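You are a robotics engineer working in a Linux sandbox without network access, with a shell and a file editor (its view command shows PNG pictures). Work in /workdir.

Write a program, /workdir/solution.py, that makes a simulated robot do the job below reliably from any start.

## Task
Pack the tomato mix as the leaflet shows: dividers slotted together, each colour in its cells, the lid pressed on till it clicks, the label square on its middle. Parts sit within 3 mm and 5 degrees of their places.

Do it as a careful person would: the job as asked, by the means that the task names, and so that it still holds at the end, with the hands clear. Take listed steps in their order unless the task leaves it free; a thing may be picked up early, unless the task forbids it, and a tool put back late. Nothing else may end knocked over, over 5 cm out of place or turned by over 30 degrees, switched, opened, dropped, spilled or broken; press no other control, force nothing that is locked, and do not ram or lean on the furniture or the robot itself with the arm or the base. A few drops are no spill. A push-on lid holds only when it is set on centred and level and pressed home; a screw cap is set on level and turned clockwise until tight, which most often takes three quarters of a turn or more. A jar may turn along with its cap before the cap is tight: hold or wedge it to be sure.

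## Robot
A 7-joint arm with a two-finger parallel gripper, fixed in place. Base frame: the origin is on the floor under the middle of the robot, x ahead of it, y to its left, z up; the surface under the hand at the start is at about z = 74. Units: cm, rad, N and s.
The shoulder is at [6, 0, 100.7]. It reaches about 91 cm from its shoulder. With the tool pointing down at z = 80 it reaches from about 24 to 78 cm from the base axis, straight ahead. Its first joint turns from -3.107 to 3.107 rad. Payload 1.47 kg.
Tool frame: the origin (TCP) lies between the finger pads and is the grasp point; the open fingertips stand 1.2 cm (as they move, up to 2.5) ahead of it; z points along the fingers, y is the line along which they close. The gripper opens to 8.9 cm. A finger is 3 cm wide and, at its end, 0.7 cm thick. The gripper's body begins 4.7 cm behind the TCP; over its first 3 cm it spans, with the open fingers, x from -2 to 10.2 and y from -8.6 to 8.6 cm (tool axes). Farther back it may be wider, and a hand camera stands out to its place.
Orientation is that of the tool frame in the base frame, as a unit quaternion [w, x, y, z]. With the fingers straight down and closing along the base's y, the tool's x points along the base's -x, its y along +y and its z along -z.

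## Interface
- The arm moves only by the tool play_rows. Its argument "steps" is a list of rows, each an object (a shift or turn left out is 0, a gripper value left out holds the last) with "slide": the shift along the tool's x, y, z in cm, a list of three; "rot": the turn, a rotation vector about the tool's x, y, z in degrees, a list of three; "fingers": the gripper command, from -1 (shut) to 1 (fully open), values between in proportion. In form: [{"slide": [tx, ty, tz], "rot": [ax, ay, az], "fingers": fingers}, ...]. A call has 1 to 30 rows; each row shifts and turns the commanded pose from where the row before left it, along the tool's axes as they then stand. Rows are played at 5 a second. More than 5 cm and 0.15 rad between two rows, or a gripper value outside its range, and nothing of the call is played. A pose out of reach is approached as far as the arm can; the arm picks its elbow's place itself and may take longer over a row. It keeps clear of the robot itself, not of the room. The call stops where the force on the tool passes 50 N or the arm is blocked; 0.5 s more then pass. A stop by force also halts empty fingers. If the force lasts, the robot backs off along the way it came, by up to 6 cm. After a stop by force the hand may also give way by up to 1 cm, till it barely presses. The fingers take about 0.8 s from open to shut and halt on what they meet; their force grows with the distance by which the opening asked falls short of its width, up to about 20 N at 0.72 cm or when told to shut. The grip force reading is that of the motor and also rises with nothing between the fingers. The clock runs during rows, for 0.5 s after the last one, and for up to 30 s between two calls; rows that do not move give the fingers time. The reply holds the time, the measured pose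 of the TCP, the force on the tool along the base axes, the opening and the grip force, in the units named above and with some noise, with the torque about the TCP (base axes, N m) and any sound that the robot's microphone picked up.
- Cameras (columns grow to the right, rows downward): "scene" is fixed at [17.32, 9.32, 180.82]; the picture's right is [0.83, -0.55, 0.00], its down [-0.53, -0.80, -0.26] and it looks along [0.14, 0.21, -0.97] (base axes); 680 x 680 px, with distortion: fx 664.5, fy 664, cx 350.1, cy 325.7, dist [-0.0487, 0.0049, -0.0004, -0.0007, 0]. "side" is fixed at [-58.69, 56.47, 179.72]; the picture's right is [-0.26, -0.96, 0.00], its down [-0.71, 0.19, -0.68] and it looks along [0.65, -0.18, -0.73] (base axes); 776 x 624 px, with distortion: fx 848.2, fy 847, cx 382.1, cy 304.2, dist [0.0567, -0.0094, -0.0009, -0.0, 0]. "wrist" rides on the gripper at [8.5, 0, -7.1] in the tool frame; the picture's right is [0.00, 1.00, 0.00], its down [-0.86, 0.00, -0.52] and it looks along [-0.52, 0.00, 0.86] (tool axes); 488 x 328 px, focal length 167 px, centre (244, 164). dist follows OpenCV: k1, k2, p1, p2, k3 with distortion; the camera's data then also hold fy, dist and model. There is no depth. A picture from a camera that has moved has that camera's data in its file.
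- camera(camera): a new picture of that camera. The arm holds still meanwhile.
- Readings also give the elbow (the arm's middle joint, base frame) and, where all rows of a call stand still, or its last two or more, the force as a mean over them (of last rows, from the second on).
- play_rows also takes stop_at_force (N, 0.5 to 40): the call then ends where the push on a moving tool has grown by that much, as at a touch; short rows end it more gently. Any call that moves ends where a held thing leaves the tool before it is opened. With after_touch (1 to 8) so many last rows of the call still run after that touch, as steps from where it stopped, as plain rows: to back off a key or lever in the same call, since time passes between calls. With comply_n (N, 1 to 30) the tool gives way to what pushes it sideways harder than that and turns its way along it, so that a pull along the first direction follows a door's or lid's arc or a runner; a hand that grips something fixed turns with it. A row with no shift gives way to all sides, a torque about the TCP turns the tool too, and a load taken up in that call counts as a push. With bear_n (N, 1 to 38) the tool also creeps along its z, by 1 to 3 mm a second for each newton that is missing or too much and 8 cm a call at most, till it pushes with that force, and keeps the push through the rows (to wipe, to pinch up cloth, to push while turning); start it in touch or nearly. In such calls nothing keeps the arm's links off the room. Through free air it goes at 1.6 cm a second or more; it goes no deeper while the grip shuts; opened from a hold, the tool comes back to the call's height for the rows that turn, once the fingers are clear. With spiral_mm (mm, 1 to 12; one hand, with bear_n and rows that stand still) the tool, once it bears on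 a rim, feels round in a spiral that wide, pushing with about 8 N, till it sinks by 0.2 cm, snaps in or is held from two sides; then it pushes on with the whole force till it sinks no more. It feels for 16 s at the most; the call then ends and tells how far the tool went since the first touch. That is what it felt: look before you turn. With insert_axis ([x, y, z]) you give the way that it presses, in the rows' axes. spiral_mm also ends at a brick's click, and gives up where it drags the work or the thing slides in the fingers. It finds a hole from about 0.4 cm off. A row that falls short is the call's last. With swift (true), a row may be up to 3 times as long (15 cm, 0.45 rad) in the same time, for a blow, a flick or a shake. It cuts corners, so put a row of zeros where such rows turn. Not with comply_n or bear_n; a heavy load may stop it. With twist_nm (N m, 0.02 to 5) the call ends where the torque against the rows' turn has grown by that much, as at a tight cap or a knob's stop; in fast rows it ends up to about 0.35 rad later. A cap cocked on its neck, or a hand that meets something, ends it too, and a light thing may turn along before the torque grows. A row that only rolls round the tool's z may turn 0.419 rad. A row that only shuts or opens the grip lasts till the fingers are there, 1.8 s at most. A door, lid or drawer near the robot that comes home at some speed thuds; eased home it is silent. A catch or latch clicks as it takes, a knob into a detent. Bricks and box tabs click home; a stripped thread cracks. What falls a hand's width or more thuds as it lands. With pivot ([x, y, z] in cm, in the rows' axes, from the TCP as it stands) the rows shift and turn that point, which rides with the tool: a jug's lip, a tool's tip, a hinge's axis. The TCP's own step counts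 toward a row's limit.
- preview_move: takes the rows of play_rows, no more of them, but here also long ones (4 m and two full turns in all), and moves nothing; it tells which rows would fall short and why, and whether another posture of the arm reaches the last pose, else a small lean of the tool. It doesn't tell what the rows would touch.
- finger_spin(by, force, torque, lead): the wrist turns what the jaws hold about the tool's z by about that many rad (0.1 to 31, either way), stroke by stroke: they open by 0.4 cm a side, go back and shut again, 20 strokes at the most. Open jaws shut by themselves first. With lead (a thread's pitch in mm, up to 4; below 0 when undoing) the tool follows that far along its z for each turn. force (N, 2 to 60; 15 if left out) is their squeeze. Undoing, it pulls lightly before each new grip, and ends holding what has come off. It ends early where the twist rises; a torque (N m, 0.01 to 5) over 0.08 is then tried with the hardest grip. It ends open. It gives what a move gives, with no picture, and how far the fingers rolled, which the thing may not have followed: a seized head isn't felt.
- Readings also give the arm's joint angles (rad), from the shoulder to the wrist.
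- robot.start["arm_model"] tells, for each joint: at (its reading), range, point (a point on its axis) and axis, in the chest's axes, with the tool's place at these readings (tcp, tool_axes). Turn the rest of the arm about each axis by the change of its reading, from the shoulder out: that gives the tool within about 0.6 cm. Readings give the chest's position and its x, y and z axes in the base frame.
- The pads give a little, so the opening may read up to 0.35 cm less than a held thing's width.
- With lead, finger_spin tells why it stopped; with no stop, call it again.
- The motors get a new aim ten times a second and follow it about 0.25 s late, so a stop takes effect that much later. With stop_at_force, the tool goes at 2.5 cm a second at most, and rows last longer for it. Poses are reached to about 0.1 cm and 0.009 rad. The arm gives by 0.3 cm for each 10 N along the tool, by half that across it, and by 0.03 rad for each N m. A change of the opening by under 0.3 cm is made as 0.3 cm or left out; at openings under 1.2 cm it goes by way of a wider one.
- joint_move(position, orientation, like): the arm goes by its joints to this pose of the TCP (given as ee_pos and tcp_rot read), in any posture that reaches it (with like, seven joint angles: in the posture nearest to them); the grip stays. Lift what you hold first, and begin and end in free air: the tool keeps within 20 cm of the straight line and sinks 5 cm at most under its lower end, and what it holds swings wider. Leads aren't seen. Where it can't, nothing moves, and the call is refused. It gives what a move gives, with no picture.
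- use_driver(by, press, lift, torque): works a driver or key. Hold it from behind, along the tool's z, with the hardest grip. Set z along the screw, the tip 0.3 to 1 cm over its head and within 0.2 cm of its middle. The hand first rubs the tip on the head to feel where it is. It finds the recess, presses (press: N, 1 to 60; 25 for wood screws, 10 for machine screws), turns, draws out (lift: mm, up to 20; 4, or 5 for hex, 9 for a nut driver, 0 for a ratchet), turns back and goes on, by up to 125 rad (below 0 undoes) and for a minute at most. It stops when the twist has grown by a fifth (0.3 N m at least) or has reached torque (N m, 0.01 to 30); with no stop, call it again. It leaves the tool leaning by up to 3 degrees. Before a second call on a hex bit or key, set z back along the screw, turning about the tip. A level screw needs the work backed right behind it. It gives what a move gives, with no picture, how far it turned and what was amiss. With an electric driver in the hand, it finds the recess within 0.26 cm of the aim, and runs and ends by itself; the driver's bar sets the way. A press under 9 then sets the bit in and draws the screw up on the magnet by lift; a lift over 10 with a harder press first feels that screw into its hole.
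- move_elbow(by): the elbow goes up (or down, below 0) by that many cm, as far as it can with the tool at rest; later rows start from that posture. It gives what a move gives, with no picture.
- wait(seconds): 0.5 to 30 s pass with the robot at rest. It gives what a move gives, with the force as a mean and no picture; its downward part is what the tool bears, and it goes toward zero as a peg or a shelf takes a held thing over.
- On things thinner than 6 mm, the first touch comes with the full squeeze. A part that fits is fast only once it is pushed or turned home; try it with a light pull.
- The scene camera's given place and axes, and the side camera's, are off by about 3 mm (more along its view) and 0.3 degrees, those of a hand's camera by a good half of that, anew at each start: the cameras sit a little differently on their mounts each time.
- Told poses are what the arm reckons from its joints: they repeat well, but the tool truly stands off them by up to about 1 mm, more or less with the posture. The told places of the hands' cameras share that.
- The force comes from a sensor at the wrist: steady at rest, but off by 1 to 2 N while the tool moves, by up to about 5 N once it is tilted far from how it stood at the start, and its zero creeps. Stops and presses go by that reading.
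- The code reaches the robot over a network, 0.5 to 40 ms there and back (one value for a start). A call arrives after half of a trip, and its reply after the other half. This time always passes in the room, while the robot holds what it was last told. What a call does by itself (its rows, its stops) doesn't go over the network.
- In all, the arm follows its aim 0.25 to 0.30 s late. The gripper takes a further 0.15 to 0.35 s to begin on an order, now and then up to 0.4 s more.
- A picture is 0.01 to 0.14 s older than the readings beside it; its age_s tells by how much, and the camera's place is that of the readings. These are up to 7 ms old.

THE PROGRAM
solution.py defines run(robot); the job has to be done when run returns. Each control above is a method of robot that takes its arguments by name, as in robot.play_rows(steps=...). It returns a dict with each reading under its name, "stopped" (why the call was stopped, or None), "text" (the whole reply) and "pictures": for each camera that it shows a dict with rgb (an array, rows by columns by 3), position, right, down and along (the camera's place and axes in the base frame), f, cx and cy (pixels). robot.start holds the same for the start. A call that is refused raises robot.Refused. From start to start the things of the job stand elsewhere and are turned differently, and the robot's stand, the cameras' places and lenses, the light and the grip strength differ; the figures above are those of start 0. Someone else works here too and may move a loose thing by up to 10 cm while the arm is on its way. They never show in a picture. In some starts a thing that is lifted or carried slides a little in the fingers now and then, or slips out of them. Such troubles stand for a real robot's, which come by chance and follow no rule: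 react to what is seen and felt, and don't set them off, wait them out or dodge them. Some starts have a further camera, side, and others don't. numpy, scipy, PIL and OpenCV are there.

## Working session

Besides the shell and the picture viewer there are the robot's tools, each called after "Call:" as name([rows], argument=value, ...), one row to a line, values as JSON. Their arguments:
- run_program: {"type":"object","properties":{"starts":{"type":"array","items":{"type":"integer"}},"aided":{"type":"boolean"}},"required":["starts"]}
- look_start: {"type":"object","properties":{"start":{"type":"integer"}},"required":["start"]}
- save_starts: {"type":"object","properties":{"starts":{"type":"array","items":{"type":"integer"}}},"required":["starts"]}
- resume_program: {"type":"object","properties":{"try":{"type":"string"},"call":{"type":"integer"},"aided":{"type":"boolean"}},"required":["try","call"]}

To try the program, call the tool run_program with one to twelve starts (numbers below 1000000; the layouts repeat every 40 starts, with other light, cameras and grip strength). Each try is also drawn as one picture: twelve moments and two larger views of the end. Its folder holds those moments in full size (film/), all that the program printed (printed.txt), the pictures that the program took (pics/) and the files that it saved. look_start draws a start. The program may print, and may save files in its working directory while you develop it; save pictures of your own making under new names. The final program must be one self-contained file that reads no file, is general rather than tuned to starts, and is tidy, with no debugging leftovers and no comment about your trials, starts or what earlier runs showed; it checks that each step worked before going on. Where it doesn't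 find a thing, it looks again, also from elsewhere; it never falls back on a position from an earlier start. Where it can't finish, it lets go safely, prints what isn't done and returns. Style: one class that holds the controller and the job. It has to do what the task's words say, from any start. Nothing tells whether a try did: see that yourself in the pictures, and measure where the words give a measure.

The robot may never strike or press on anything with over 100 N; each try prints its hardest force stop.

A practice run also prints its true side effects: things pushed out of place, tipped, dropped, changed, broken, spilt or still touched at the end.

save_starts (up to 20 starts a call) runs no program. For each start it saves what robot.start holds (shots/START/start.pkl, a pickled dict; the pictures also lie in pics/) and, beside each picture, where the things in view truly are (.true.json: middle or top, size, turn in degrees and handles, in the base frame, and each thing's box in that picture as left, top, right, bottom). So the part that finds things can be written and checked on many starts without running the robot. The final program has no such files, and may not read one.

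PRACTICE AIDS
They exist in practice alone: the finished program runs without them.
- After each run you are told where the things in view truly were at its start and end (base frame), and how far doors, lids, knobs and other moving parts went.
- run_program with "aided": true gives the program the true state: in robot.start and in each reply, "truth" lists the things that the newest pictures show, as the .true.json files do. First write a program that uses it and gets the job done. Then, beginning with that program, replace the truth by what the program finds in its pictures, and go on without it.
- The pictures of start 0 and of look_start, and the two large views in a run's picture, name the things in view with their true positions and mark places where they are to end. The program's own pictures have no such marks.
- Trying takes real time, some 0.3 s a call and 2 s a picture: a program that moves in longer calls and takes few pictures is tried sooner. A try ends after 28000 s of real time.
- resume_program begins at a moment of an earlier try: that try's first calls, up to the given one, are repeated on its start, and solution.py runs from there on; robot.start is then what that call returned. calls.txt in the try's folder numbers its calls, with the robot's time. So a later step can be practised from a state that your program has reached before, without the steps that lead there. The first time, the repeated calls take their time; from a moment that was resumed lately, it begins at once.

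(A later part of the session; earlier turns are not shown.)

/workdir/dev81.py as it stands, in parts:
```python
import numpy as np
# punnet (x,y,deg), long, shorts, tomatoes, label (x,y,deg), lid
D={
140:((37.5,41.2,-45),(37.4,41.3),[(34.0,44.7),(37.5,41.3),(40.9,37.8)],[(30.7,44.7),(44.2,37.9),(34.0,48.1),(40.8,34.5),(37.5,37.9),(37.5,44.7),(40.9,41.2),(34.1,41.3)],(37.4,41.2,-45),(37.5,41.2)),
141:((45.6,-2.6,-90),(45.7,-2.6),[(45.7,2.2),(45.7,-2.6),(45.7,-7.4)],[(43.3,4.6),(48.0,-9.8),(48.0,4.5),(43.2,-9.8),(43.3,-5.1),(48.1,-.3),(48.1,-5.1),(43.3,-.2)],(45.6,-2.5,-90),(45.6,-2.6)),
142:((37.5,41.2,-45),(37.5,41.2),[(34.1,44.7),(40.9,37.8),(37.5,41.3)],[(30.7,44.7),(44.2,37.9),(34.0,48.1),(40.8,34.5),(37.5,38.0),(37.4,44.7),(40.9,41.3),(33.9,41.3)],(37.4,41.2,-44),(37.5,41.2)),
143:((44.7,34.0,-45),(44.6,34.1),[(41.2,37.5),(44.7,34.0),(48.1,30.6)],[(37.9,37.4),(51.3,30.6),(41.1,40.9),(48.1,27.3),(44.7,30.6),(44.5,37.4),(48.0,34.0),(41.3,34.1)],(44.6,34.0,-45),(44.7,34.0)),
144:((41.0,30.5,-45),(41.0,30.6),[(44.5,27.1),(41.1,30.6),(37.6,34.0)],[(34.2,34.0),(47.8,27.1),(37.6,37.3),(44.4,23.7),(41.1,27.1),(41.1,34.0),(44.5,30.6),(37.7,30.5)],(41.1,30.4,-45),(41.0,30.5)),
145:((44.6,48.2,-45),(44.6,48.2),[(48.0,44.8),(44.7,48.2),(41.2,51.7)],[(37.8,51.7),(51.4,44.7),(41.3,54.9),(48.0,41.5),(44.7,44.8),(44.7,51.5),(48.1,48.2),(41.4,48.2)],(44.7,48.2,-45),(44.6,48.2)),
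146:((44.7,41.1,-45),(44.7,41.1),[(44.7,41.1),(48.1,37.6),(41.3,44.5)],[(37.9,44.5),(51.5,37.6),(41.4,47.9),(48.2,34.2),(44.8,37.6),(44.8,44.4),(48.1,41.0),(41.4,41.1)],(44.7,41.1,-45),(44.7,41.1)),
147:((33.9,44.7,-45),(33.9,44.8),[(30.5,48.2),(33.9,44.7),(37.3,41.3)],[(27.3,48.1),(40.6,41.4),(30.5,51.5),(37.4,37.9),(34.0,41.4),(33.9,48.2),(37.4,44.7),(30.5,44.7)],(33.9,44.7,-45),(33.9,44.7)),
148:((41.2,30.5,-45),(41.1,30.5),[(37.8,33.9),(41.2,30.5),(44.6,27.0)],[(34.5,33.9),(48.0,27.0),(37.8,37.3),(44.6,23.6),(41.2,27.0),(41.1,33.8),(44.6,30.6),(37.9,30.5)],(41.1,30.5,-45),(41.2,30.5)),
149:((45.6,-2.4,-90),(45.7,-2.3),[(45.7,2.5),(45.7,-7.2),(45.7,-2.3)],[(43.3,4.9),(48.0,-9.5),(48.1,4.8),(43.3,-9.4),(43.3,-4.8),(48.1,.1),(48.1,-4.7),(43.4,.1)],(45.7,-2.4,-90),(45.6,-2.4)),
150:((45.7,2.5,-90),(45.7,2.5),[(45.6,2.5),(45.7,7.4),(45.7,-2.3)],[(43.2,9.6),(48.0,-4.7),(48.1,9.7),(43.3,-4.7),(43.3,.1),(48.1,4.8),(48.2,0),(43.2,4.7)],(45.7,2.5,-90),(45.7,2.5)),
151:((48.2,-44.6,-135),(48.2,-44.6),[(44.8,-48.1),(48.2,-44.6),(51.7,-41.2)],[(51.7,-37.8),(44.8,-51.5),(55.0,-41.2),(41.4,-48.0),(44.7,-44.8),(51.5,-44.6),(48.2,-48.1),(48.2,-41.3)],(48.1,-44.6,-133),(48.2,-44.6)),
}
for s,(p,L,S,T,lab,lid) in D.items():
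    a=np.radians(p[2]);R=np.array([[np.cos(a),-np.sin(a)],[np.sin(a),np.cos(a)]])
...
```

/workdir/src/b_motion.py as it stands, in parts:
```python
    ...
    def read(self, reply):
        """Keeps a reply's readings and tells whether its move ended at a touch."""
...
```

```bash
cd /workdir && python3 - <<'EOF'
s=open('dev81.py').read()
tail=s[s.index('for s,(p,L,S,T,lab,lid)'):]
open('devtail.py','w').write(tail)
D='''import numpy as np
D={
152:((44.6,34.1,-45),(44.7,34.1),[(41.2,37.5),(48.1,30.7),(44.7,34.1)],[(37.9,37.5),(51.4,30.5),(44.7,30.6),(48.1,27.3),(41.3,41.0),(44.6,37.5),(48.1,34.1),(41.3,34.1)],(44.6,34.1,-45),(44.6,34.1)),
153:((50.7,2.6,-90),(50.6,2.7),[(50.6,7.5),(50.7,2.6),(50.6,-2.2)],[(48.4,9.8),(53.0,-4.5),(53.1,9.7),(48.2,-4.6),(48.3,.2),(53.1,4.9),(53.1,.2),(48.3,4.9)],(50.6,2.6,-90),(50.7,2.6)),
154:((51.7,34.1,-45),(51.6,34.1),[(48.3,37.5),(51.6,34.1),(55.1,30.7)],[(44.9,37.5),(58.5,30.6),(48.3,40.8),(55.1,27.3),(51.7,30.7),(51.7,37.5),(55.1,34.1),(48.3,34.1)],(51.6,34.1,-45),(51.7,34.1)),
155:((44.5,34.0,-45),(44.5,34.0),[(41.1,37.5),(44.5,34.0),(47.9,30.6)],[(37.7,37.5),(51.3,30.7),(41.2,40.8),(48.0,27.3),(44.5,30.7),(44.6,37.4),(47.9,34.0),(41.2,34.0)],(44.5,33.8,-45),(44.5,34.0)),
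156:((37.4,34.1,-45),(37.4,34.1),[(34.0,37.6),(37.4,34.1),(40.9,30.7)],[(30.7,37.5),(44.1,30.8),(34.1,40.9),(40.8,27.3),(37.4,30.8),(37.4,37.6),(40.8,34.1),(34.1,34.2)],(37.5,34.1,-45),(37.4,34.1)),
157:((45.5,-7.4,-90),(45.5,-7.4),[(45.5,-2.6),(45.5,-7.4),(45.5,-12.3)],[(43.2,-.3),(47.9,-14.6),(48.0,-.3),(43.1,-14.6),(43.2,-9.8),(47.9,-5.0),(48.0,-9.9),(43.2,-5.0)],(45.5,-7.3,-90),(45.5,-7.4)),
158:((34.1,44.6,-45),(34.2,44.5),[(30.7,48.0),(37.6,41.2),(34.2,44.6)],[(27.4,47.9),(40.9,41.0),(30.8,51.4),(37.5,37.8),(34.3,41.1),(34.1,47.9),(37.5,44.5),(30.8,44.6)],(34.0,44.7,-45),(34.1,44.6)),
159:((41.1,30.5,-45),(41.1,30.5),[(37.7,33.9),(41.1,30.5),(44.5,27.1)],[(34.3,33.9),(47.8,27.0),(37.8,37.3),(44.5,23.8),(41.1,27.1),(41.2,33.9),(44.4,30.6),(37.8,30.6)],(41.0,30.4,-45),(41.1,30.5)),
160:((37.5,34.2,-45),(37.5,34.1),[(34.0,37.6),(37.5,34.2),(41.0,30.7)],[(30.7,37.6),(44.2,30.7),(34.0,40.9),(40.8,27.4),(37.4,30.8),(37.4,37.5),(40.8,34.2),(34.1,34.1)],(37.5,34.1,-45),(37.5,34.2)),
161:((48.2,37.6,-45),(48.1,37.7),[(44.7,41.1),(48.1,37.7),(51.6,34.2)],[(41.4,41.1),(55.0,34.1),(44.7,44.3),(51.5,30.8),(48.2,34.2),(48.2,40.9),(51.6,37.5),(44.9,37.7)],(48.1,37.7,-45),(48.2,37.6)),
162:((55.6,7.4,-90),(55.6,7.4),[(55.6,12.2),(55.7,7.4),(55.7,2.6)],[(53.2,14.6),(58.0,.3),(58.2,14.6),(53.3,.2),(53.3,4.9),(58.1,9.8),(58.1,5.0),(53.4,9.7)],(55.6,7.4,-90),(55.6,7.4)),
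163:((45.5,-7.7,-90),(45.6,-7.7),[(45.6,-12.5),(45.6,-7.7),(45.6,-2.8)],[(43.3,-.4),(47.9,-14.9),(48.0,-.5),(43.1,-14.9),(43.1,-10.1),(48.0,-5.4),(48.1,-10.1),(43.2,-5.2)],(45.4,-7.6,-90),(45.5,-7.7)),
}
'''
open('dev82.py','w').write(D+tail)
EOF
python3 dev82.py
```

```text
152 long 0.10 short 0.11 tomato 0.21 lid 0.00 label 0.00 / 0 deg [0, 7, 2, 3, 4, 5, 6, 1]
153 long 0.14 short 0.14 tomato 0.14 lid 0.00 label 0.10 / 0 deg [0, 7, 4, 3, 2, 5, 6, 1]
154 long 0.10 short 0.10 tomato 0.11 lid 0.00 label 0.10 / 0 deg [0, 7, 4, 3, 2, 5, 6, 1]
155 long 0.00 short 0.11 tomato 0.14 lid 0.00 label 0.20 / 0 deg [0, 7, 4, 3, 2, 5, 6, 1]
156 long 0.00 short 0.11 tomato 0.14 lid 0.00 label 0.10 / 0 deg [0, 7, 4, 3, 2, 5, 6, 1]
157 long 0.00 short 0.10 tomato 0.14 lid 0.00 label 0.10 / 0 deg [0, 7, 4, 3, 2, 5, 6, 1]
158 long 0.14 short 0.11 tomato 0.23 lid 0.00 label 0.14 / 0 deg [0, 7, 4, 3, 2, 5, 6, 1]
159 long 0.00 short 0.01 tomato 0.14 lid 0.00 label 0.14 / 0 deg [0, 7, 4, 3, 2, 5, 6, 1]
160 long 0.10 short 0.15 tomato 0.14 lid 0.00 label 0.10 / 0 deg [0, 7, 4, 3, 2, 5, 6, 1]
161 long 0.14 short 0.15 tomato 0.14 lid 0.00 label 0.14 / 0 deg [0, 7, 4, 3, 2, 5, 6, 1]
162 long 0.00 short 0.10 tomato 0.22 lid 0.00 label 0.00 / 0 deg [0, 7, 4, 3, 2, 5, 6, 1]
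163 long 0.10 short 0.14 tomato 0.22 lid 0.00 label 0.14 / 0 deg [0, 7, 4, 3, 2, 5, 6, 1]
```

Call:
run_program(starts=[164,165,166,167], aided=false)

```text
start 164: the program ran to its end; ended at 472 s after 347 calls; force stops 0; side effects: none; picture: runs/083_start164/film.png
truly, at the start (base frame, cm): long divider middle [46.7, 20.7, 76.1], turned -43.0 degrees; short divider middle [38.5, 11.9, 76.1], turned -43.0 degrees; short divider middle [41.2, 14.8, 76.1], turned -43.0 degrees; short divider middle [43.9, 17.8, 76.1], turned -43.0 degrees; cocktail tomato middle [13.4, 50.9, 76.0], turned -138.0 degrees; cocktail tomato middle [18.9, 65.1, 76.0], turned -91.0 degrees; cocktail tomato middle [3.8, 51.4, 76.0], turned -44.0 degrees; cocktail tomato middle [18.4, 55.5, 76.0], turned 3.0 degrees; cocktail tomato middle [23.5, 60.0, 76.0], turned 50.0 degrees; cocktail tomato middle [8.8, 55.9, 76.0], turned 97.0 degrees; cocktail tomato middle [13.9, 60.5, 76.0], turned 144.0 degrees; cocktail tomato middle [8.4, 46.3, 76.0], turned -169.0 degrees; tomato label middle [6.8, 78.1, 81.0], turned -66.0 degrees; domed lid middle [68.9, 30.4, 75.0], turned 19.0 degrees; pulp tray middle [13.6, 55.7, 74.7], turned -48.0 degrees; cell punnet middle [30.4, 41.0, 76.6], turned -45.0 degrees
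truly, at the end (base frame, cm): long divider middle [30.5, 41.1, 76.5], turned 135.0 degrees; short divider middle [30.5, 41.1, 76.5], turned 45.0 degrees; short divider middle [27.1, 44.6, 76.5], turned 45.0 degrees; short divider middle [33.9, 37.7, 76.5], turned 45.0 degrees; cocktail tomato middle [23.8, 44.5, 76.6], turned -167.0 degrees; cocktail tomato middle [37.4, 37.6, 76.6], turned -128.0 degrees; cocktail tomato middle [27.1, 48.0, 76.6], turned -95.0 degrees; cocktail tomato middle [33.9, 34.3, 76.6], turned -23.0 degrees; cocktail tomato middle [30.5, 37.7, 76.6], turned 19.0 degrees; cocktail tomato middle [30.6, 44.5, 76.6], turned 52.0 degrees; cocktail tomato middle [33.9, 41.0, 76.6], turned 110.0 degrees; cocktail tomato middle [27.2, 41.2, 76.6], turned 156.0 degrees; tomato label middle [30.6, 41.1, 80.0], turned -42.0 degrees; domed lid middle [30.5, 41.1, 79.0], turned 135.0 degrees; cell punnet middle [30.5, 41.1, 76.6], turned -45.0 degrees; pulp tray middle [13.6, 55.7, 74.7], turned -48.0 degrees
The tomato mix is packed.

start 165: the program ran to its end; ended at 475 s after 336 calls; force stops 0; side effects: none; picture: runs/083_start165/film.png
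truly, at the start (base frame, cm): long divider middle [50.5, 16.7, 76.1], turned -64.0 degrees; short divider middle [39.7, 11.4, 76.1], turned -64.0 degrees; short divider middle [43.3, 13.2, 76.1], turned -64.0 degrees; short divider middle [46.9, 14.9, 76.1], turned -64.0 degrees; cocktail tomato middle [22.9, 53.0, 76.0], turned -145.0 degrees; cocktail tomato middle [30.1, 66.4, 76.0], turned -98.0 degrees; cocktail tomato middle [13.4, 54.7, 76.0], turned -51.0 degrees; cocktail tomato middle [28.4, 56.9, 76.0], turned -4.0 degrees; cocktail tomato middle [34.0, 60.8, 76.0], turned 43.0 degrees; cocktail tomato middle [19.0, 58.6, 76.0], turned 90.0 degrees; cocktail tomato middle [24.6, 62.5, 76.0], turned 137.0 degrees; cocktail tomato middle [17.3, 49.1, 76.0], turned -176.0 degrees; tomato label middle [0.0, 61.7, 81.0], turned -56.0 degrees; domed lid middle [63.1, 29.9, 75.0], turned -35.0 degrees; divider rack middle [45.1, 14.1, 74.7], turned -64.0 degrees; cell punnet middle [33.9, 37.5, 76.6], turned -45.0 degrees
truly, at the end (base frame, cm): long divider middle [33.9, 37.7, 76.5], turned 135.0 degrees; short divider middle [30.5, 41.2, 76.5], turned 45.0 degrees; short divider middle [33.9, 37.7, 76.5], turned 45.0 degrees; short divider middle [37.4, 34.3, 76.5], turned 45.0 degrees; cocktail tomato middle [27.1, 41.2, 76.6], turned -166.0 degrees; cocktail tomato middle [40.6, 34.3, 76.6], turned -126.0 degrees; cocktail tomato middle [30.6, 44.5, 76.6], turned -92.0 degrees; cocktail tomato middle [37.3, 31.0, 76.6], turned -26.0 degrees; cocktail tomato middle [34.0, 34.3, 76.6], turned 21.0 degrees; cocktail tomato middle [33.8, 41.0, 76.6], turned 54.0 degrees; cocktail tomato middle [37.3, 37.7, 76.6], turned 112.0 degrees; cocktail tomato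 middle [30.5, 37.7, 76.6], turned 154.0 degrees; tomato label middle [33.9, 37.7, 80.0], turned -45.0 degrees; domed lid middle [33.9, 37.7, 79.0], turned 135.0 degrees; cell punnet middle [33.9, 37.7, 76.6], turned -45.0 degrees; pulp tray middle [23.7, 57.8, 74.7], turned -55.0 degrees
The tomato mix is packed.

start 166: the program ran to its end; ended at 527 s after 397 calls; force stops 0; side effects: none; picture: runs/083_start166/film.png
truly, at the start (base frame, cm): long divider middle [52.0, 20.9, 76.1], turned -14.0 degrees; short divider middle [49.1, 9.2, 76.1], turned -14.0 degrees; short divider middle [50.1, 13.1, 76.1], turned -14.0 degrees; short divider middle [51.0, 17.0, 76.1], turned -14.0 degrees; cocktail tomato middle [14.8, 47.1, 76.0], turned -133.0 degrees; cocktail tomato middle [19.0, 61.7, 76.0], turned -86.0 degrees; cocktail tomato middle [5.2, 46.8, 76.0], turned -39.0 degrees; cocktail tomato middle [19.4, 52.1, 76.0], turned 8.0 degrees; cocktail tomato middle [24.0, 57.1, 76.0], turned 55.0 degrees; cocktail tomato middle [9.8, 51.7, 76.0], turned 102.0 degrees; cocktail tomato middle [14.4, 56.7, 76.0], turned 149.0 degrees; cocktail tomato middle [10.2, 42.1, 76.0], turned -164.0 degrees; tomato label middle [13.5, 69.1, 81.0], turned -14.0 degrees; domed lid middle [46.9, 48.8, 75.0], turned -43.0 degrees; divider rack middle [50.6, 15.0, 74.7], turned -14.0 degrees; cell punnet middle [33.9, 37.5, 76.6], turned -45.0 degrees
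truly, at the end (base frame, cm): long divider middle [34.0, 37.6, 76.5], turned 135.0 degrees; short divider middle [34.0, 37.6, 76.5], turned 45.0 degrees; short divider middle [30.6, 41.1, 76.5], turned 45.0 degrees; short divider middle [37.4, 34.2, 76.5], turned 45.0 degrees; cocktail tomato middle [27.2, 41.0, 76.6], turned -176.0 degrees; cocktail tomato middle [40.8, 34.1, 76.6], turned -120.0 degrees; cocktail tomato middle [30.7, 44.4, 76.6], turned -87.0 degrees; cocktail tomato middle [37.4, 30.8, 76.6], turned -32.0 degrees; cocktail tomato middle [34.1, 34.3, 76.6], turned 28.0 degrees; cocktail tomato middle [34.0, 41.0, 76.6], turned 60.0 degrees; cocktail tomato middle [37.5, 37.6, 76.6], turned 121.0 degrees; cocktail tomato middle [30.7, 37.7, 76.6], turned 148.0 degrees; tomato label middle [34.1, 37.8, 80.0], turned -45.0 degrees; domed lid middle [34.0, 37.6, 79.0], turned -45.0 degrees; cell punnet middle [34.0, 37.6, 76.6], turned -45.0 degrees; pulp tray middle [14.6, 52.0, 74.7], turned -43.0 degrees
lid: it slipped out of the fingers
The tomato mix is packed.

start 167: the program ran to its end; ended at 619 s after 436 calls; force stops 0; side effects: none; picture: runs/083_start167/film.png
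truly, at the start (base frame, cm): long divider middle [57.8, -25.3, 76.1], turned -96.0 degrees; short divider middle [45.9, -24.1, 76.1], turned -96.0 degrees; short divider middle [49.8, -24.5, 76.1], turned -96.0 degrees; short divider middle [53.8, -24.9, 76.1], turned -96.0 degrees; cocktail tomato middle [51.0, 26.4, 76.0], turned -179.0 degrees; cocktail tomato middle [64.5, 33.4, 76.0], turned -132.0 degrees; cocktail tomato middle [44.1, 33.1, 76.0], turned -85.0 degrees; cocktail tomato middle [57.8, 26.5, 76.0], turned -38.0 degrees; cocktail tomato middle [64.6, 26.6, 76.0], turned 9.0 degrees; cocktail tomato middle [50.9, 33.2, 76.0], turned 56.0 degrees; cocktail tomato middle [57.7, 33.3, 76.0], turned 103.0 degrees; cocktail tomato middle [44.2, 26.3, 76.0], turned 150.0 degrees; tomato label middle [47.0, 52.0, 81.0], turned -118.0 degrees; domed lid middle [80.5, -17.4, 75.0], turned 91.0 degrees; divider rack middle [51.8, -24.7, 74.7], turned -96.0 degrees; cell punnet middle [55.5, 7.5, 76.6], turned -90.0 degrees
truly, at the end (base frame, cm): long divider middle [55.4, 7.3, 76.5], turned -90.0 degrees; short divider middle [55.4, 12.2, 76.5], turned 0.0 degrees; short divider middle [55.4, 7.3, 76.5], turned 0.0 degrees; short divider middle [55.4, 2.5, 76.5], turned 0.0 degrees; cocktail tomato middle [53.1, 14.5, 76.6], turned 142.0 degrees; cocktail tomato middle [57.8, 0.1, 76.6], turned -162.0 degrees; cocktail tomato middle [57.9, 14.6, 76.6], turned -126.0 degrees; cocktail tomato middle [53.0, 0.2, 76.6], turned -70.0 degrees; cocktail tomato middle [53.1, 4.9, 76.6], turned -15.0 degrees; cocktail tomato middle [57.8, 9.6, 76.6], turned 20.0 degrees; cocktail tomato middle [57.9, 4.9, 76.6], turned 75.0 degrees; cocktail tomato middle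 [53.1, 9.7, 76.6], turned 111.0 degrees; tomato label middle [55.4, 7.4, 80.0], turned -90.0 degrees; domed lid middle [55.4, 7.4, 79.0], turned -90.0 degrees; cell punnet middle [55.4, 7.4, 76.6], turned -90.0 degrees; pulp tray middle [54.3, 29.9, 74.7], turned -89.0 degrees
long divider: it slipped out of the fingers
long divider: it slipped out of the fingers
The tomato mix is packed.
```

Call:
run_program(starts=[168,169,170,171,172,173,174,175,176,177,178,179], aided=false)

```text
start 168: the program ran to its end; ended at 487 s after 351 calls; force stops 0; side effects: none; picture: runs/084_start168/film.png
truly, at the start (base frame, cm): long divider middle [75.7, 12.4, 76.1], turned -64.0 degrees; short divider middle [64.9, 7.1, 76.1], turned -64.0 degrees; short divider middle [68.5, 8.9, 76.1], turned -64.0 degrees; short divider middle [72.1, 10.6, 76.1], turned -64.0 degrees; cocktail tomato middle [36.2, 45.0, 76.0], turned -135.0 degrees; cocktail tomato middle [41.0, 59.5, 76.0], turned -88.0 degrees; cocktail tomato middle [26.6, 44.9, 76.0], turned -41.0 degrees; cocktail tomato middle [41.0, 49.8, 76.0], turned 6.0 degrees; cocktail tomato middle [45.8, 54.7, 76.0], turned 53.0 degrees; cocktail tomato middle [31.4, 49.8, 76.0], turned 100.0 degrees; cocktail tomato middle [36.2, 54.6, 76.0], turned 147.0 degrees; cocktail tomato middle [31.5, 40.2, 76.0], turned -166.0 degrees; tomato label middle [35.7, 69.8, 81.0], turned -35.0 degrees; domed lid middle [89.4, 24.4, 75.0], turned -146.0 degrees; divider rack middle [70.3, 9.8, 74.7], turned -64.0 degrees
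truly, at the end (base frame, cm): long divider middle [55.4, 37.5, 76.5], turned -45.0 degrees; short divider middle [51.9, 41.0, 76.5], turned 45.0 degrees; short divider middle [58.8, 34.0, 76.5], turned 45.0 degrees; short divider middle [55.4, 37.5, 76.5], turned 45.0 degrees; cocktail tomato middle [48.5, 40.8, 76.6], turned -134.0 degrees; cocktail tomato middle [62.2, 34.0, 76.6], turned -94.0 degrees; cocktail tomato middle [52.0, 44.2, 76.6], turned -66.0 degrees; cocktail tomato middle [58.8, 30.6, 76.6], turned -1.0 degrees; cocktail tomato middle [55.4, 34.0, 76.6], turned 47.0 degrees; cocktail tomato middle [55.5, 40.8, 76.6], turned 78.0 degrees; cocktail tomato middle [58.8, 37.5, 76.6], turned 129.0 degrees; cocktail tomato middle [52.0, 37.5, 76.6], turned -173.0 degrees; tomato label middle [55.5, 37.5, 80.0], turned -45.0 degrees; domed lid middle [55.4, 37.5, 79.0], turned 135.0 degrees; cell punnet middle [55.4, 37.5, 76.6], turned -45.0 degrees; pulp tray middle [36.2, 49.8, 74.7], turned -45.0 degrees
The tomato mix is packed.

start 169: the program ran to its end; ended at 471 s after 335 calls; force stops 0; side effects: none; picture: runs/084_start169/film.png
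truly, at the start (base frame, cm): long divider middle [55.8, 21.9, 76.1], turned -29.0 degrees; short divider middle [50.0, 11.3, 76.1], turned -29.0 degrees; short divider middle [51.9, 14.8, 76.1], turned -29.0 degrees; short divider middle [53.9, 18.4, 76.1], turned -29.0 degrees; cocktail tomato middle [15.4, 57.8, 76.0], turned -133.0 degrees; cocktail tomato middle [19.7, 72.4, 76.0], turned -86.0 degrees; cocktail tomato middle [5.7, 57.5, 76.0], turned -39.0 degrees; cocktail tomato middle [20.0, 62.8, 76.0], turned 8.0 degrees; cocktail tomato middle [24.7, 67.7, 76.0], turned 55.0 degrees; cocktail tomato middle [10.4, 62.5, 76.0], turned 102.0 degrees; cocktail tomato middle [15.1, 67.4, 76.0], turned 149.0 degrees; cocktail tomato middle [10.7, 52.9, 76.0], turned -164.0 degrees; tomato label middle [6.4, 72.1, 81.0], turned -23.0 degrees; domed lid middle [61.2, 32.2, 75.0], turned -45.0 degrees; cell punnet middle [33.9, 44.6, 76.6], turned -45.0 degrees; pulp tray middle [15.2, 62.6, 74.7], turned -43.0 degrees
truly, at the end (base frame, cm): long divider middle [33.9, 44.7, 76.5], turned 135.0 degrees; short divider middle [33.9, 44.7, 76.5], turned 45.0 degrees; short divider middle [37.4, 41.3, 76.5], turned 45.0 degrees; short divider middle [30.5, 48.2, 76.5], turned 45.0 degrees; cocktail tomato middle [27.1, 48.1, 76.6], turned -175.0 degrees; cocktail tomato middle [40.6, 41.3, 76.6], turned -122.0 degrees; cocktail tomato middle [30.5, 51.6, 76.6], turned -86.0 degrees; cocktail tomato middle [37.2, 38.0, 76.6], turned -31.0 degrees; cocktail tomato middle [34.0, 41.3, 76.6], turned 25.0 degrees; cocktail tomato middle [34.0, 48.1, 76.6], turned 60.0 degrees; cocktail tomato middle [37.3, 44.7, 76.6], turned 118.0 degrees; cocktail tomato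 middle [30.7, 44.8, 76.6], turned 150.0 degrees; tomato label middle [34.0, 44.7, 80.0], turned -45.0 degrees; domed lid middle [33.9, 44.8, 79.0], turned 135.0 degrees; cell punnet middle [33.9, 44.8, 76.6], turned -45.0 degrees; leaflet middle [54.5, 65.9, 87.3], turned -51.0 degrees
The tomato mix is packed.

start 170: the program ran to its end; ended at 490 s after 357 calls; force stops 0; side effects: none; picture: runs/084_start170/film.png
truly, at the start (base frame, cm): long divider middle [58.4, 9.6, 76.1], turned -52.0 degrees; short divider middle [48.9, 2.2, 76.1], turned -52.0 degrees; short divider middle [52.1, 4.6, 76.1], turned -52.0 degrees; short divider middle [55.2, 7.1, 76.1], turned -52.0 degrees; cocktail tomato middle [17.7, 44.0, 76.0], turned -135.0 degrees; cocktail tomato middle [22.6, 58.4, 76.0], turned -88.0 degrees; cocktail tomato middle [8.1, 44.0, 76.0], turned -41.0 degrees; cocktail tomato middle [22.6, 48.8, 76.0], turned 6.0 degrees; cocktail tomato middle [27.4, 53.6, 76.0], turned 53.0 degrees; cocktail tomato middle [12.9, 48.8, 76.0], turned 100.0 degrees; cocktail tomato middle [17.8, 53.6, 76.0], turned 147.0 degrees; cocktail tomato middle [12.9, 39.2, 76.0], turned -166.0 degrees; tomato label middle [19.5, 69.2, 81.0], turned -18.0 degrees; domed lid middle [68.0, 23.9, 75.0], turned -74.0 degrees; divider rack middle [53.7, 5.9, 74.7], turned -52.0 degrees; cell punnet middle [37.5, 33.9, 76.6], turned -45.0 degrees
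truly, at the end (base frame, cm): long divider middle [37.6, 33.9, 76.5], turned 135.0 degrees; short divider middle [34.1, 37.4, 76.5], turned 45.0 degrees; short divider middle [37.6, 34.0, 76.5], turned 46.0 degrees; short divider middle [41.0, 30.5, 76.5], turned 46.0 degrees; cocktail tomato middle [30.7, 37.2, 76.6], turned -169.0 degrees; cocktail tomato middle [44.5, 30.6, 76.6], turned -116.0 degrees; cocktail tomato middle [34.2, 40.8, 76.6], turned -83.0 degrees; cocktail tomato middle [41.0, 27.2, 76.6], turned -24.0 degrees; cocktail tomato middle [37.6, 30.5, 76.6], turned 31.0 degrees; cocktail tomato middle [37.6, 37.3, 76.6], turned 63.0 degrees; cocktail tomato middle [41.0, 33.9, 76.6], turned 120.0 degrees; cocktail tomato middle [34.3, 34.0, 76.6], turned 153.0 degrees; tomato label middle [37.6, 33.9, 80.0], turned -44.0 degrees; domed lid middle [37.6, 33.9, 79.0], turned -45.0 degrees; cell punnet middle [37.6, 33.9, 76.6], turned -45.0 degrees; pulp tray middle [17.7, 48.8, 74.7], turned -45.0 degrees
The tomato mix is packed.

start 171: the program ran to its end; ended at 499 s after 361 calls; force stops 0; side effects: none; picture: runs/084_start171/film.png
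truly, at the start (base frame, cm): long divider middle [51.8, 14.5, 76.1], turned -58.0 degrees; short divider middle [41.6, 8.2, 76.1], turned -58.0 degrees; short divider middle [45.0, 10.3, 76.1], turned -58.0 degrees; short divider middle [48.4, 12.4, 76.1], turned -58.0 degrees; cocktail tomato middle [15.1, 52.9, 76.0], turned -123.0 degrees; cocktail tomato middle [16.7, 68.0, 76.0], turned -76.0 degrees; cocktail tomato middle [5.7, 50.8, 76.0], turned -29.0 degrees; cocktail tomato middle [18.8, 58.6, 76.0], turned 18.0 degrees; cocktail tomato middle [22.5, 64.3, 76.0], turned 65.0 degrees; cocktail tomato middle [9.4, 56.5, 76.0], turned 112.0 degrees; cocktail tomato middle [13.1, 62.3, 76.0], turned 159.0 degrees; cocktail tomato middle [11.5, 47.1, 76.0], turned -154.0 degrees; tomato label middle [-1.6, 65.6, 81.0], turned -17.0 degrees; domed lid middle [67.0, 30.3, 75.0], turned -164.0 degrees; divider rack middle [46.7, 11.3, 74.7], turned -58.0 degrees; cell punnet middle [30.4, 41.0, 76.6], turned -45.0 degrees
truly, at the end (base frame, cm): long divider middle [30.3, 41.2, 76.5], turned 135.0 degrees; short divider middle [26.9, 44.6, 76.5], turned 45.0 degrees; short divider middle [30.3, 41.2, 76.5], turned 45.0 degrees; short divider middle [33.7, 37.8, 76.5], turned 45.0 degrees; cocktail tomato middle [23.6, 44.6, 76.6], turned -160.0 degrees; cocktail tomato middle [37.0, 37.8, 76.6], turned -109.0 degrees; cocktail tomato middle [27.1, 48.0, 76.6], turned -71.0 degrees; cocktail tomato middle [33.8, 34.4, 76.6], turned -16.0 degrees; cocktail tomato middle [30.5, 37.8, 76.6], turned 37.0 degrees; cocktail tomato middle [30.4, 44.5, 76.6], turned 73.0 degrees; cocktail tomato middle [33.8, 41.0, 76.6], turned 113.0 degrees; cocktail tomato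 middle [27.0, 41.2, 76.6], turned 167.0 degrees; tomato label middle [30.4, 41.2, 80.0], turned -45.0 degrees; domed lid middle [30.3, 41.2, 79.0], turned -45.0 degrees; cell punnet middle [30.3, 41.2, 76.6], turned -45.0 degrees; pulp tray middle [14.1, 57.6, 74.7], turned -33.0 degrees
The tomato mix is packed.

start 172: the program ran to its end; ended at 470 s after 335 calls; force stops 0; side effects: none; picture: runs/084_start172/film.png
truly, at the start (base frame, cm): long divider middle [58.4, 9.1, 76.1], turned -65.0 degrees; short divider middle [47.5, 4.1, 76.1], turned -65.0 degrees; short divider middle [51.1, 5.7, 76.1], turned -65.0 degrees; short divider middle [54.7, 7.4, 76.1], turned -65.0 degrees; cocktail tomato middle [22.6, 48.2, 76.0], turned -137.0 degrees; cocktail tomato middle [27.9, 62.4, 76.0], turned -90.0 degrees; cocktail tomato middle [13.0, 48.6, 76.0], turned -43.0 degrees; cocktail tomato middle [27.6, 52.8, 76.0], turned 4.0 degrees; cocktail tomato middle [32.6, 57.5, 76.0], turned 51.0 degrees; cocktail tomato middle [18.0, 53.2, 76.0], turned 98.0 degrees; cocktail tomato middle [23.0, 57.8, 76.0], turned 145.0 degrees; cocktail tomato middle [17.6, 43.6, 76.0], turned -168.0 degrees; tomato label middle [16.6, 65.2, 81.0], turned -11.0 degrees; domed lid middle [63.1, 22.1, 75.0], turned -47.0 degrees; cell punnet middle [37.5, 33.9, 76.6], turned -45.0 degrees; divider rack middle [52.9, 6.6, 74.7], turned -65.0 degrees
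truly, at the end (base frame, cm): long divider middle [37.7, 33.9, 76.5], turned 135.0 degrees; short divider middle [34.3, 37.4, 76.5], turned 45.0 degrees; short divider middle [37.7, 34.0, 76.5], turned 45.0 degrees; short divider middle [41.1, 30.5, 76.5], turned 45.0 degrees; cocktail tomato middle [30.9, 37.4, 76.6], turned -168.0 degrees; cocktail tomato middle [44.4, 30.5, 76.6], turned -115.0 degrees; cocktail tomato middle [34.3, 40.8, 76.6], turned -80.0 degrees; cocktail tomato middle [41.0, 27.2, 76.6], turned -23.0 degrees; cocktail tomato middle [37.7, 30.5, 76.6], turned 32.0 degrees; cocktail tomato middle [37.8, 37.4, 76.6], turned 66.0 degrees; cocktail tomato middle [41.0, 34.0, 76.6], turned 117.0 degrees; cocktail tomato middle [34.2, 34.1, 76.6], turned 158.0 degrees; tomato label middle [37.6, 33.9, 80.1], turned -45.0 degrees; domed lid middle [37.7, 34.0, 79.0], turned 135.0 degrees; cell punnet middle [37.7, 34.0, 76.6], turned -45.0 degrees; pulp tray middle [22.8, 53.0, 74.7], turned -47.0 degrees
The tomato mix is packed.

start 173: the program ran to its end; ended at 474 s after 348 calls; force stops 0; side effects: none; picture: runs/084_start173/film.png
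truly, at the start (base frame, cm): long divider middle [43.3, -24.5, 76.1], turned -109.0 degrees; short divider middle [32.0, -20.6, 76.1], turned -109.0 degrees; short divider middle [35.8, -21.9, 76.1], turned -109.0 degrees; short divider middle [39.6, -23.2, 76.1], turned -109.0 degrees; cocktail tomato middle [45.3, 22.3, 76.0], turned 178.0 degrees; cocktail tomato middle [59.1, 28.5, 76.0], turned -135.0 degrees; cocktail tomato middle [38.8, 29.3, 76.0], turned -88.0 degrees; cocktail tomato middle [52.1, 22.0, 76.0], turned -41.0 degrees; cocktail tomato middle [58.9, 21.7, 76.0], turned 6.0 degrees; cocktail tomato middle [45.6, 29.0, 76.0], turned 53.0 degrees; cocktail tomato middle [52.4, 28.8, 76.0], turned 100.0 degrees; cocktail tomato middle [38.5, 22.5, 76.0], turned 147.0 degrees; tomato label middle [51.0, 42.2, 81.0], turned -62.0 degrees; domed lid middle [60.5, -12.0, 75.0], turned 71.0 degrees; cell punnet middle [45.5, 2.5, 76.6], turned -90.0 degrees; divider rack middle [37.7, -22.6, 74.7], turned -109.0 degrees
truly, at the end (base frame, cm): long divider middle [45.4, 2.5, 76.5], turned 90.0 degrees; short divider middle [45.5, -2.3, 76.5], turned 0.0 degrees; short divider middle [45.4, 2.5, 76.5], turned 0.0 degrees; short divider middle [45.4, 7.4, 76.5], turned 0.0 degrees; cocktail tomato middle [43.1, 9.7, 76.6], turned 142.0 degrees; cocktail tomato middle [47.9, -4.7, 76.6], turned -164.0 degrees; cocktail tomato middle [47.9, 9.8, 76.6], turned -132.0 degrees; cocktail tomato middle [43.1, -4.7, 76.6], turned -74.0 degrees; cocktail tomato middle [43.2, 0.1, 76.6], turned -16.0 degrees; cocktail tomato middle [47.9, 5.0, 76.6], turned 16.0 degrees; cocktail tomato middle [47.9, 0.1, 76.6], turned 74.0 degrees; cocktail tomato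 middle [43.0, 4.9, 76.6], turned 106.0 degrees; tomato label middle [45.5, 2.5, 80.0], turned -90.0 degrees; domed lid middle [45.4, 2.5, 79.0], turned 90.0 degrees; cell punnet middle [45.4, 2.5, 76.6], turned -90.0 degrees; pulp tray middle [48.8, 25.5, 74.7], turned -92.0 degrees
The tomato mix is packed.

start 174: the program ran to its end; ended at 567 s after 417 calls; force stops 0; side effects: none; picture: runs/084_start174/film.png
truly, at the start (base frame, cm): long divider middle [68.4, 18.5, 76.1], turned -35.0 degrees; short divider middle [61.5, 8.7, 76.1], turned -35.0 degrees; short divider middle [63.8, 12.0, 76.1], turned -35.0 degrees; short divider middle [66.1, 15.2, 76.1], turned -35.0 degrees; cocktail tomato middle [33.8, 50.4, 76.0], turned -135.0 degrees; cocktail tomato middle [38.6, 64.8, 76.0], turned -88.0 degrees; cocktail tomato middle [24.1, 50.4, 76.0], turned -41.0 degrees; cocktail tomato middle [38.6, 55.2, 76.0], turned 6.0 degrees; cocktail tomato middle [43.4, 60.0, 76.0], turned 53.0 degrees; cocktail tomato middle [29.0, 55.2, 76.0], turned 100.0 degrees; cocktail tomato middle [33.8, 60.0, 76.0], turned 147.0 degrees; cocktail tomato middle [28.9, 45.6, 76.0], turned -166.0 degrees; tomato label middle [29.5, 71.5, 81.0], turned -23.0 degrees; domed lid middle [84.5, 32.7, 75.0], turned -20.0 degrees; pulp tray middle [33.8, 55.2, 74.7], turned -45.0 degrees
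truly, at the end (base frame, cm): long divider middle [51.7, 41.1, 76.5], turned -45.0 degrees; short divider middle [48.3, 44.5, 76.5], turned 45.0 degrees; short divider middle [51.7, 41.1, 76.5], turned 45.0 degrees; short divider middle [55.1, 37.7, 76.5], turned 45.0 degrees; cocktail tomato middle [44.9, 44.6, 76.6], turned -151.0 degrees; cocktail tomato middle [58.6, 37.6, 76.6], turned -97.0 degrees; cocktail tomato middle [48.3, 47.8, 76.6], turned -60.0 degrees; cocktail tomato middle [55.2, 34.4, 76.6], turned -9.0 degrees; cocktail tomato middle [51.8, 37.7, 76.6], turned 45.0 degrees; cocktail tomato middle [51.8, 44.5, 76.6], turned 82.0 degrees; cocktail tomato middle [55.1, 41.2, 76.6], turned 124.0 degrees; cocktail tomato middle [48.4, 41.1, 76.6], turned 176.0 degrees; tomato label middle [51.7, 41.2, 80.0], turned -45.0 degrees; domed lid middle [51.7, 41.1, 79.0], turned -45.0 degrees; cell punnet middle [51.7, 41.1, 76.6], turned -45.0 degrees; pulp tray middle [33.8, 55.2, 74.7], turned -45.0 degrees
lid: it slipped out of the fingers
The tomato mix is packed.

start 175: the program ran to its end; ended at 470 s after 335 calls; force stops 0; side effects: none; picture: runs/084_start175/film.png
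truly, at the start (base frame, cm): long divider middle [57.7, 16.6, 76.1], turned -47.0 degrees; short divider middle [48.9, 8.4, 76.1], turned -47.0 degrees; short divider middle [51.8, 11.1, 76.1], turned -47.0 degrees; short divider middle [54.7, 13.8, 76.1], turned -47.0 degrees; cocktail tomato middle [22.3, 51.8, 76.0], turned -136.0 degrees; cocktail tomato middle [27.3, 66.2, 76.0], turned -89.0 degrees; cocktail tomato middle [12.7, 51.9, 76.0], turned -42.0 degrees; cocktail tomato middle [27.2, 56.6, 76.0], turned 5.0 degrees; cocktail tomato middle [32.1, 61.3, 76.0], turned 52.0 degrees; cocktail tomato middle [17.6, 56.7, 76.0], turned 99.0 degrees; cocktail tomato middle [22.5, 61.4, 76.0], turned 146.0 degrees; cocktail tomato middle [17.5, 47.0, 76.0], turned -167.0 degrees; tomato label middle [16.6, 74.3, 81.0], turned -40.0 degrees; domed lid middle [62.1, 30.1, 75.0], turned -52.0 degrees; cell punnet middle [37.5, 41.0, 76.6], turned -45.0 degrees; pulp tray middle [22.4, 56.6, 74.7], turned -46.0 degrees
truly, at the end (base frame, cm): long divider middle [37.6, 41.1, 76.5], turned 135.0 degrees; short divider middle [41.0, 37.7, 76.5], turned 45.0 degrees; short divider middle [37.6, 41.1, 76.5], turned 45.0 degrees; short divider middle [34.1, 44.6, 76.5], turned 45.0 degrees; cocktail tomato middle [30.7, 44.5, 76.6], turned -167.0 degrees; cocktail tomato middle [44.3, 37.7, 76.6], turned -115.0 degrees; cocktail tomato middle [34.1, 47.9, 76.6], turned -79.0 degrees; cocktail tomato middle [41.0, 34.3, 76.6], turned -23.0 degrees; cocktail tomato middle [37.6, 37.7, 76.6], turned 31.0 degrees; cocktail tomato middle [37.6, 44.4, 76.6], turned 66.0 degrees; cocktail tomato middle [41.0, 41.0, 76.6], turned 116.0 degrees; cocktail tomato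 middle [34.2, 41.0, 76.6], turned 159.0 degrees; tomato label middle [37.6, 41.0, 80.0], turned -45.0 degrees; domed lid middle [37.6, 41.1, 79.0], turned 135.0 degrees; cell punnet middle [37.6, 41.1, 76.6], turned -45.0 degrees; pulp tray middle [22.4, 56.6, 74.7], turned -46.0 degrees
The tomato mix is packed.

start 176: the program ran to its end; ended at 555 s after 412 calls; force stops 0; side effects: none; picture: runs/084_start176/film.png
truly, at the start (base frame, cm): long divider middle [46.6, -27.4, 76.1], turned -89.0 degrees; short divider middle [34.6, -27.5, 76.1], turned -89.0 degrees; short divider middle [38.6, -27.5, 76.1], turned -89.0 degrees; short divider middle [42.6, -27.4, 76.1], turned -89.0 degrees; cocktail tomato middle [41.2, 20.2, 76.0], turned 170.0 degrees; cocktail tomato middle [55.7, 24.6, 76.0], turned -143.0 degrees; cocktail tomato middle [35.6, 28.1, 76.0], turned -96.0 degrees; cocktail tomato middle [47.9, 19.0, 76.0], turned -49.0 degrees; cocktail tomato middle [54.6, 17.9, 76.0], turned -2.0 degrees; cocktail tomato middle [42.3, 26.9, 76.0], turned 45.0 degrees; cocktail tomato middle [49.0, 25.7, 76.0], turned 92.0 degrees; cocktail tomato middle [34.5, 21.4, 76.0], turned 139.0 degrees; tomato label middle [40.0, 41.8, 81.0], turned -106.0 degrees; domed lid middle [63.7, -37.7, 75.0], turned -128.0 degrees; divider rack middle [40.6, -27.4, 74.7], turned -89.0 degrees; cell punnet middle [45.5, -2.5, 76.6], turned -90.0 degrees
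truly, at the end (base frame, cm): long divider middle [45.6, -2.5, 76.5], turned -90.0 degrees; short divider middle [45.6, 2.3, 76.5], turned 0.0 degrees; short divider middle [45.7, -7.4, 76.5], turned 0.0 degrees; short divider middle [45.6, -2.5, 76.5], turned 1.0 degrees; cocktail tomato middle [43.3, 4.7, 76.6], turned 148.0 degrees; cocktail tomato middle [48.1, -9.7, 76.6], turned -171.0 degrees; cocktail tomato middle [48.0, 4.7, 76.6], turned -146.0 degrees; cocktail tomato middle [43.3, -9.8, 76.6], turned -69.0 degrees; cocktail tomato middle [43.3, -5.0, 76.6], turned -23.0 degrees; cocktail tomato middle [48.0, -0.1, 76.6], turned 5.0 degrees; cocktail tomato middle [48.1, -4.9, 76.6], turned 64.0 degrees; cocktail tomato middle [43.3, -0.2, 76.6], turned 109.0 degrees; tomato label middle [45.6, -2.6, 80.0], turned -90.0 degrees; domed lid middle [45.6, -2.6, 79.0], turned 90.0 degrees; cell punnet middle [45.6, -2.6, 76.6], turned -90.0 degrees; divider rack middle [40.6, -27.4, 74.7], turned -89.0 degrees
lid: it is not in the fingers
The tomato mix is packed.

start 177: the program ran to its end; ended at 466 s after 349 calls; force stops 0; side effects: none; picture: runs/084_start177/film.png
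truly, at the start (base frame, cm): long divider middle [68.1, 14.9, 76.1], turned -31.0 degrees; short divider middle [61.9, 4.6, 76.1], turned -31.0 degrees; short divider middle [64.0, 8.0, 76.1], turned -31.0 degrees; short divider middle [66.0, 11.5, 76.1], turned -31.0 degrees; cocktail tomato middle [30.4, 46.3, 76.0], turned -137.0 degrees; cocktail tomato middle [35.7, 60.6, 76.0], turned -90.0 degrees; cocktail tomato middle [20.8, 46.6, 76.0], turned -43.0 degrees; cocktail tomato middle [35.4, 51.0, 76.0], turned 4.0 degrees; cocktail tomato middle [40.3, 55.6, 76.0], turned 51.0 degrees; cocktail tomato middle [25.8, 51.3, 76.0], turned 98.0 degrees; cocktail tomato middle [30.7, 56.0, 76.0], turned 145.0 degrees; cocktail tomato middle [25.5, 41.7, 76.0], turned -168.0 degrees; tomato label middle [10.6, 59.4, 81.0], turned -38.0 degrees; domed lid middle [79.7, 25.4, 75.0], turned -37.0 degrees; divider rack middle [65.0, 9.7, 74.7], turned -31.0 degrees; cell punnet middle [48.1, 37.5, 76.6], turned -45.0 degrees
truly, at the end (base frame, cm): long divider middle [48.2, 37.6, 76.5], turned -45.0 degrees; short divider middle [51.6, 34.1, 76.5], turned 45.0 degrees; short divider middle [44.8, 41.0, 76.5], turned 45.0 degrees; short divider middle [48.2, 37.6, 76.5], turned 45.0 degrees; cocktail tomato middle [41.5, 41.0, 76.6], turned -155.0 degrees; cocktail tomato middle [55.0, 34.1, 76.6], turned -105.0 degrees; cocktail tomato middle [44.7, 44.3, 76.6], turned -66.0 degrees; cocktail tomato middle [51.6, 30.8, 76.6], turned -12.0 degrees; cocktail tomato middle [48.2, 34.2, 76.6], turned 43.0 degrees; cocktail tomato middle [48.2, 41.0, 76.6], turned 77.0 degrees; cocktail tomato middle [51.6, 37.5, 76.6], turned 120.0 degrees; cocktail tomato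 middle [44.9, 37.6, 76.6], turned 173.0 degrees; tomato label middle [48.2, 37.6, 80.0], turned -45.0 degrees; domed lid middle [48.2, 37.6, 79.0], turned -45.0 degrees; cell punnet middle [48.2, 37.6, 76.6], turned -45.0 degrees; pulp tray middle [30.6, 51.1, 74.7], turned -47.0 degrees
The tomato mix is packed.

start 178: the program ran to its end; ended at 593 s after 423 calls; force stops 0; side effects: none; picture: runs/084_start178/film.png
truly, at the start (base frame, cm): long divider middle [62.3, 18.2, 76.1], turned -48.0 degrees; short divider middle [53.4, 10.2, 76.1], turned -48.0 degrees; short divider middle [56.4, 12.9, 76.1], turned -48.0 degrees; short divider middle [59.3, 15.5, 76.1], turned -48.0 degrees; cocktail tomato middle [31.1, 49.1, 76.0], turned -129.0 degrees; cocktail tomato middle [34.5, 64.0, 76.0], turned -82.0 degrees; cocktail tomato middle [21.5, 48.2, 76.0], turned -35.0 degrees; cocktail tomato middle [35.4, 54.4, 76.0], turned 12.0 degrees; cocktail tomato middle [39.7, 59.6, 76.0], turned 59.0 degrees; cocktail tomato middle [25.8, 53.5, 76.0], turned 106.0 degrees; cocktail tomato middle [30.1, 58.7, 76.0], turned 153.0 degrees; cocktail tomato middle [26.7, 43.9, 76.0], turned -160.0 degrees; tomato label middle [27.6, 70.8, 81.0], turned -39.0 degrees; domed lid middle [85.3, 31.7, 75.0], turned -92.0 degrees; cell punnet middle [48.1, 37.5, 76.6], turned -45.0 degrees; divider rack middle [57.9, 14.2, 74.7], turned -48.0 degrees
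truly, at the end (base frame, cm): long divider middle [48.1, 37.7, 76.5], turned -45.0 degrees; short divider middle [44.7, 41.1, 76.5], turned 45.0 degrees; short divider middle [48.1, 37.6, 76.5], turned 45.0 degrees; short divider middle [51.5, 34.3, 76.5], turned 45.0 degrees; cocktail tomato middle [41.3, 41.1, 76.6], turned -145.0 degrees; cocktail tomato middle [54.8, 34.3, 76.6], turned -98.0 degrees; cocktail tomato middle [44.6, 44.5, 76.6], turned -63.0 degrees; cocktail tomato middle [51.4, 30.9, 76.6], turned -1.0 degrees; cocktail tomato middle [48.1, 34.2, 76.6], turned 44.0 degrees; cocktail tomato middle [48.1, 41.1, 76.6], turned 80.0 degrees; cocktail tomato middle [51.5, 37.6, 76.6], turned 128.0 degrees; cocktail tomato middle [44.6, 37.8, 76.6], turned -176.0 degrees; tomato label middle [48.0, 37.6, 80.0], turned -45.0 degrees; domed lid middle [48.1, 37.6, 79.0], turned 135.0 degrees; cell punnet middle [48.1, 37.6, 76.6], turned -45.0 degrees; pulp tray middle [30.6, 53.9, 74.7], turned -39.0 degrees
short divider 3: it slipped out of the fingers
lid: it is not seen on the punnet
The tomato mix is packed.

start 179: the program ran to its end; ended at 625 s after 447 calls; force stops 0; side effects: none; picture: runs/084_start179/film.png
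truly, at the start (base frame, cm): long divider middle [45.9, -28.0, 76.1], turned -95.0 degrees; short divider middle [34.0, -27.0, 76.1], turned -95.0 degrees; short divider middle [38.0, -27.3, 76.1], turned -95.0 degrees; short divider middle [42.0, -27.7, 76.1], turned -95.0 degrees; cocktail tomato middle [38.1, 21.8, 76.0], turned -177.0 degrees; cocktail tomato middle [51.3, 29.4, 76.0], turned -130.0 degrees; cocktail tomato middle [30.9, 28.2, 76.0], turned -83.0 degrees; cocktail tomato middle [44.9, 22.2, 76.0], turned -36.0 degrees; cocktail tomato middle [51.7, 22.6, 76.0], turned 11.0 degrees; cocktail tomato middle [37.7, 28.6, 76.0], turned 58.0 degrees; cocktail tomato middle [44.5, 29.0, 76.0], turned 105.0 degrees; cocktail tomato middle [31.3, 21.4, 76.0], turned 152.0 degrees; tomato label middle [45.7, 39.7, 81.0], turned -59.0 degrees; domed lid middle [56.1, -23.9, 75.0], turned -88.0 degrees; pulp tray middle [41.3, 25.4, 74.7], turned -87.0 degrees; narrow label dispenser middle [50.6, 42.6, 77.6], turned -59.0 degrees
truly, at the end (base frame, cm): long divider middle [45.6, 2.5, 76.5], turned 90.0 degrees; short divider middle [45.6, 7.4, 76.5], turned 0.0 degrees; short divider middle [45.6, -2.3, 76.5], turned 0.0 degrees; short divider middle [45.7, 2.5, 76.5], turned 0.0 degrees; cocktail tomato middle [43.3, 9.7, 76.6], turned 143.0 degrees; cocktail tomato middle [48.1, -4.7, 76.6], turned -163.0 degrees; cocktail tomato middle [48.0, 9.7, 76.6], turned -133.0 degrees; cocktail tomato middle [43.2, -4.7, 76.6], turned -69.0 degrees; cocktail tomato middle [43.2, 0.1, 76.6], turned -14.0 degrees; cocktail tomato middle [48.1, 4.9, 76.6], turned 9.0 degrees; cocktail tomato middle [48.1, 0.1, 76.6], turned 74.0 degrees; cocktail tomato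 middle [43.3, 4.9, 76.6], turned 106.0 degrees; tomato label middle [45.7, 2.5, 80.0], turned -90.0 degrees; domed lid middle [45.6, 2.5, 79.0], turned 90.0 degrees; cell punnet middle [45.6, 2.5, 76.6], turned -90.0 degrees; pulp tray middle [41.3, 25.4, 74.7], turned -87.0 degrees
long divider: it slipped out of the fingers
short divider 1: it slipped out of the fingers
lid: it slipped out of the fingers
The tomato mix is packed.
```

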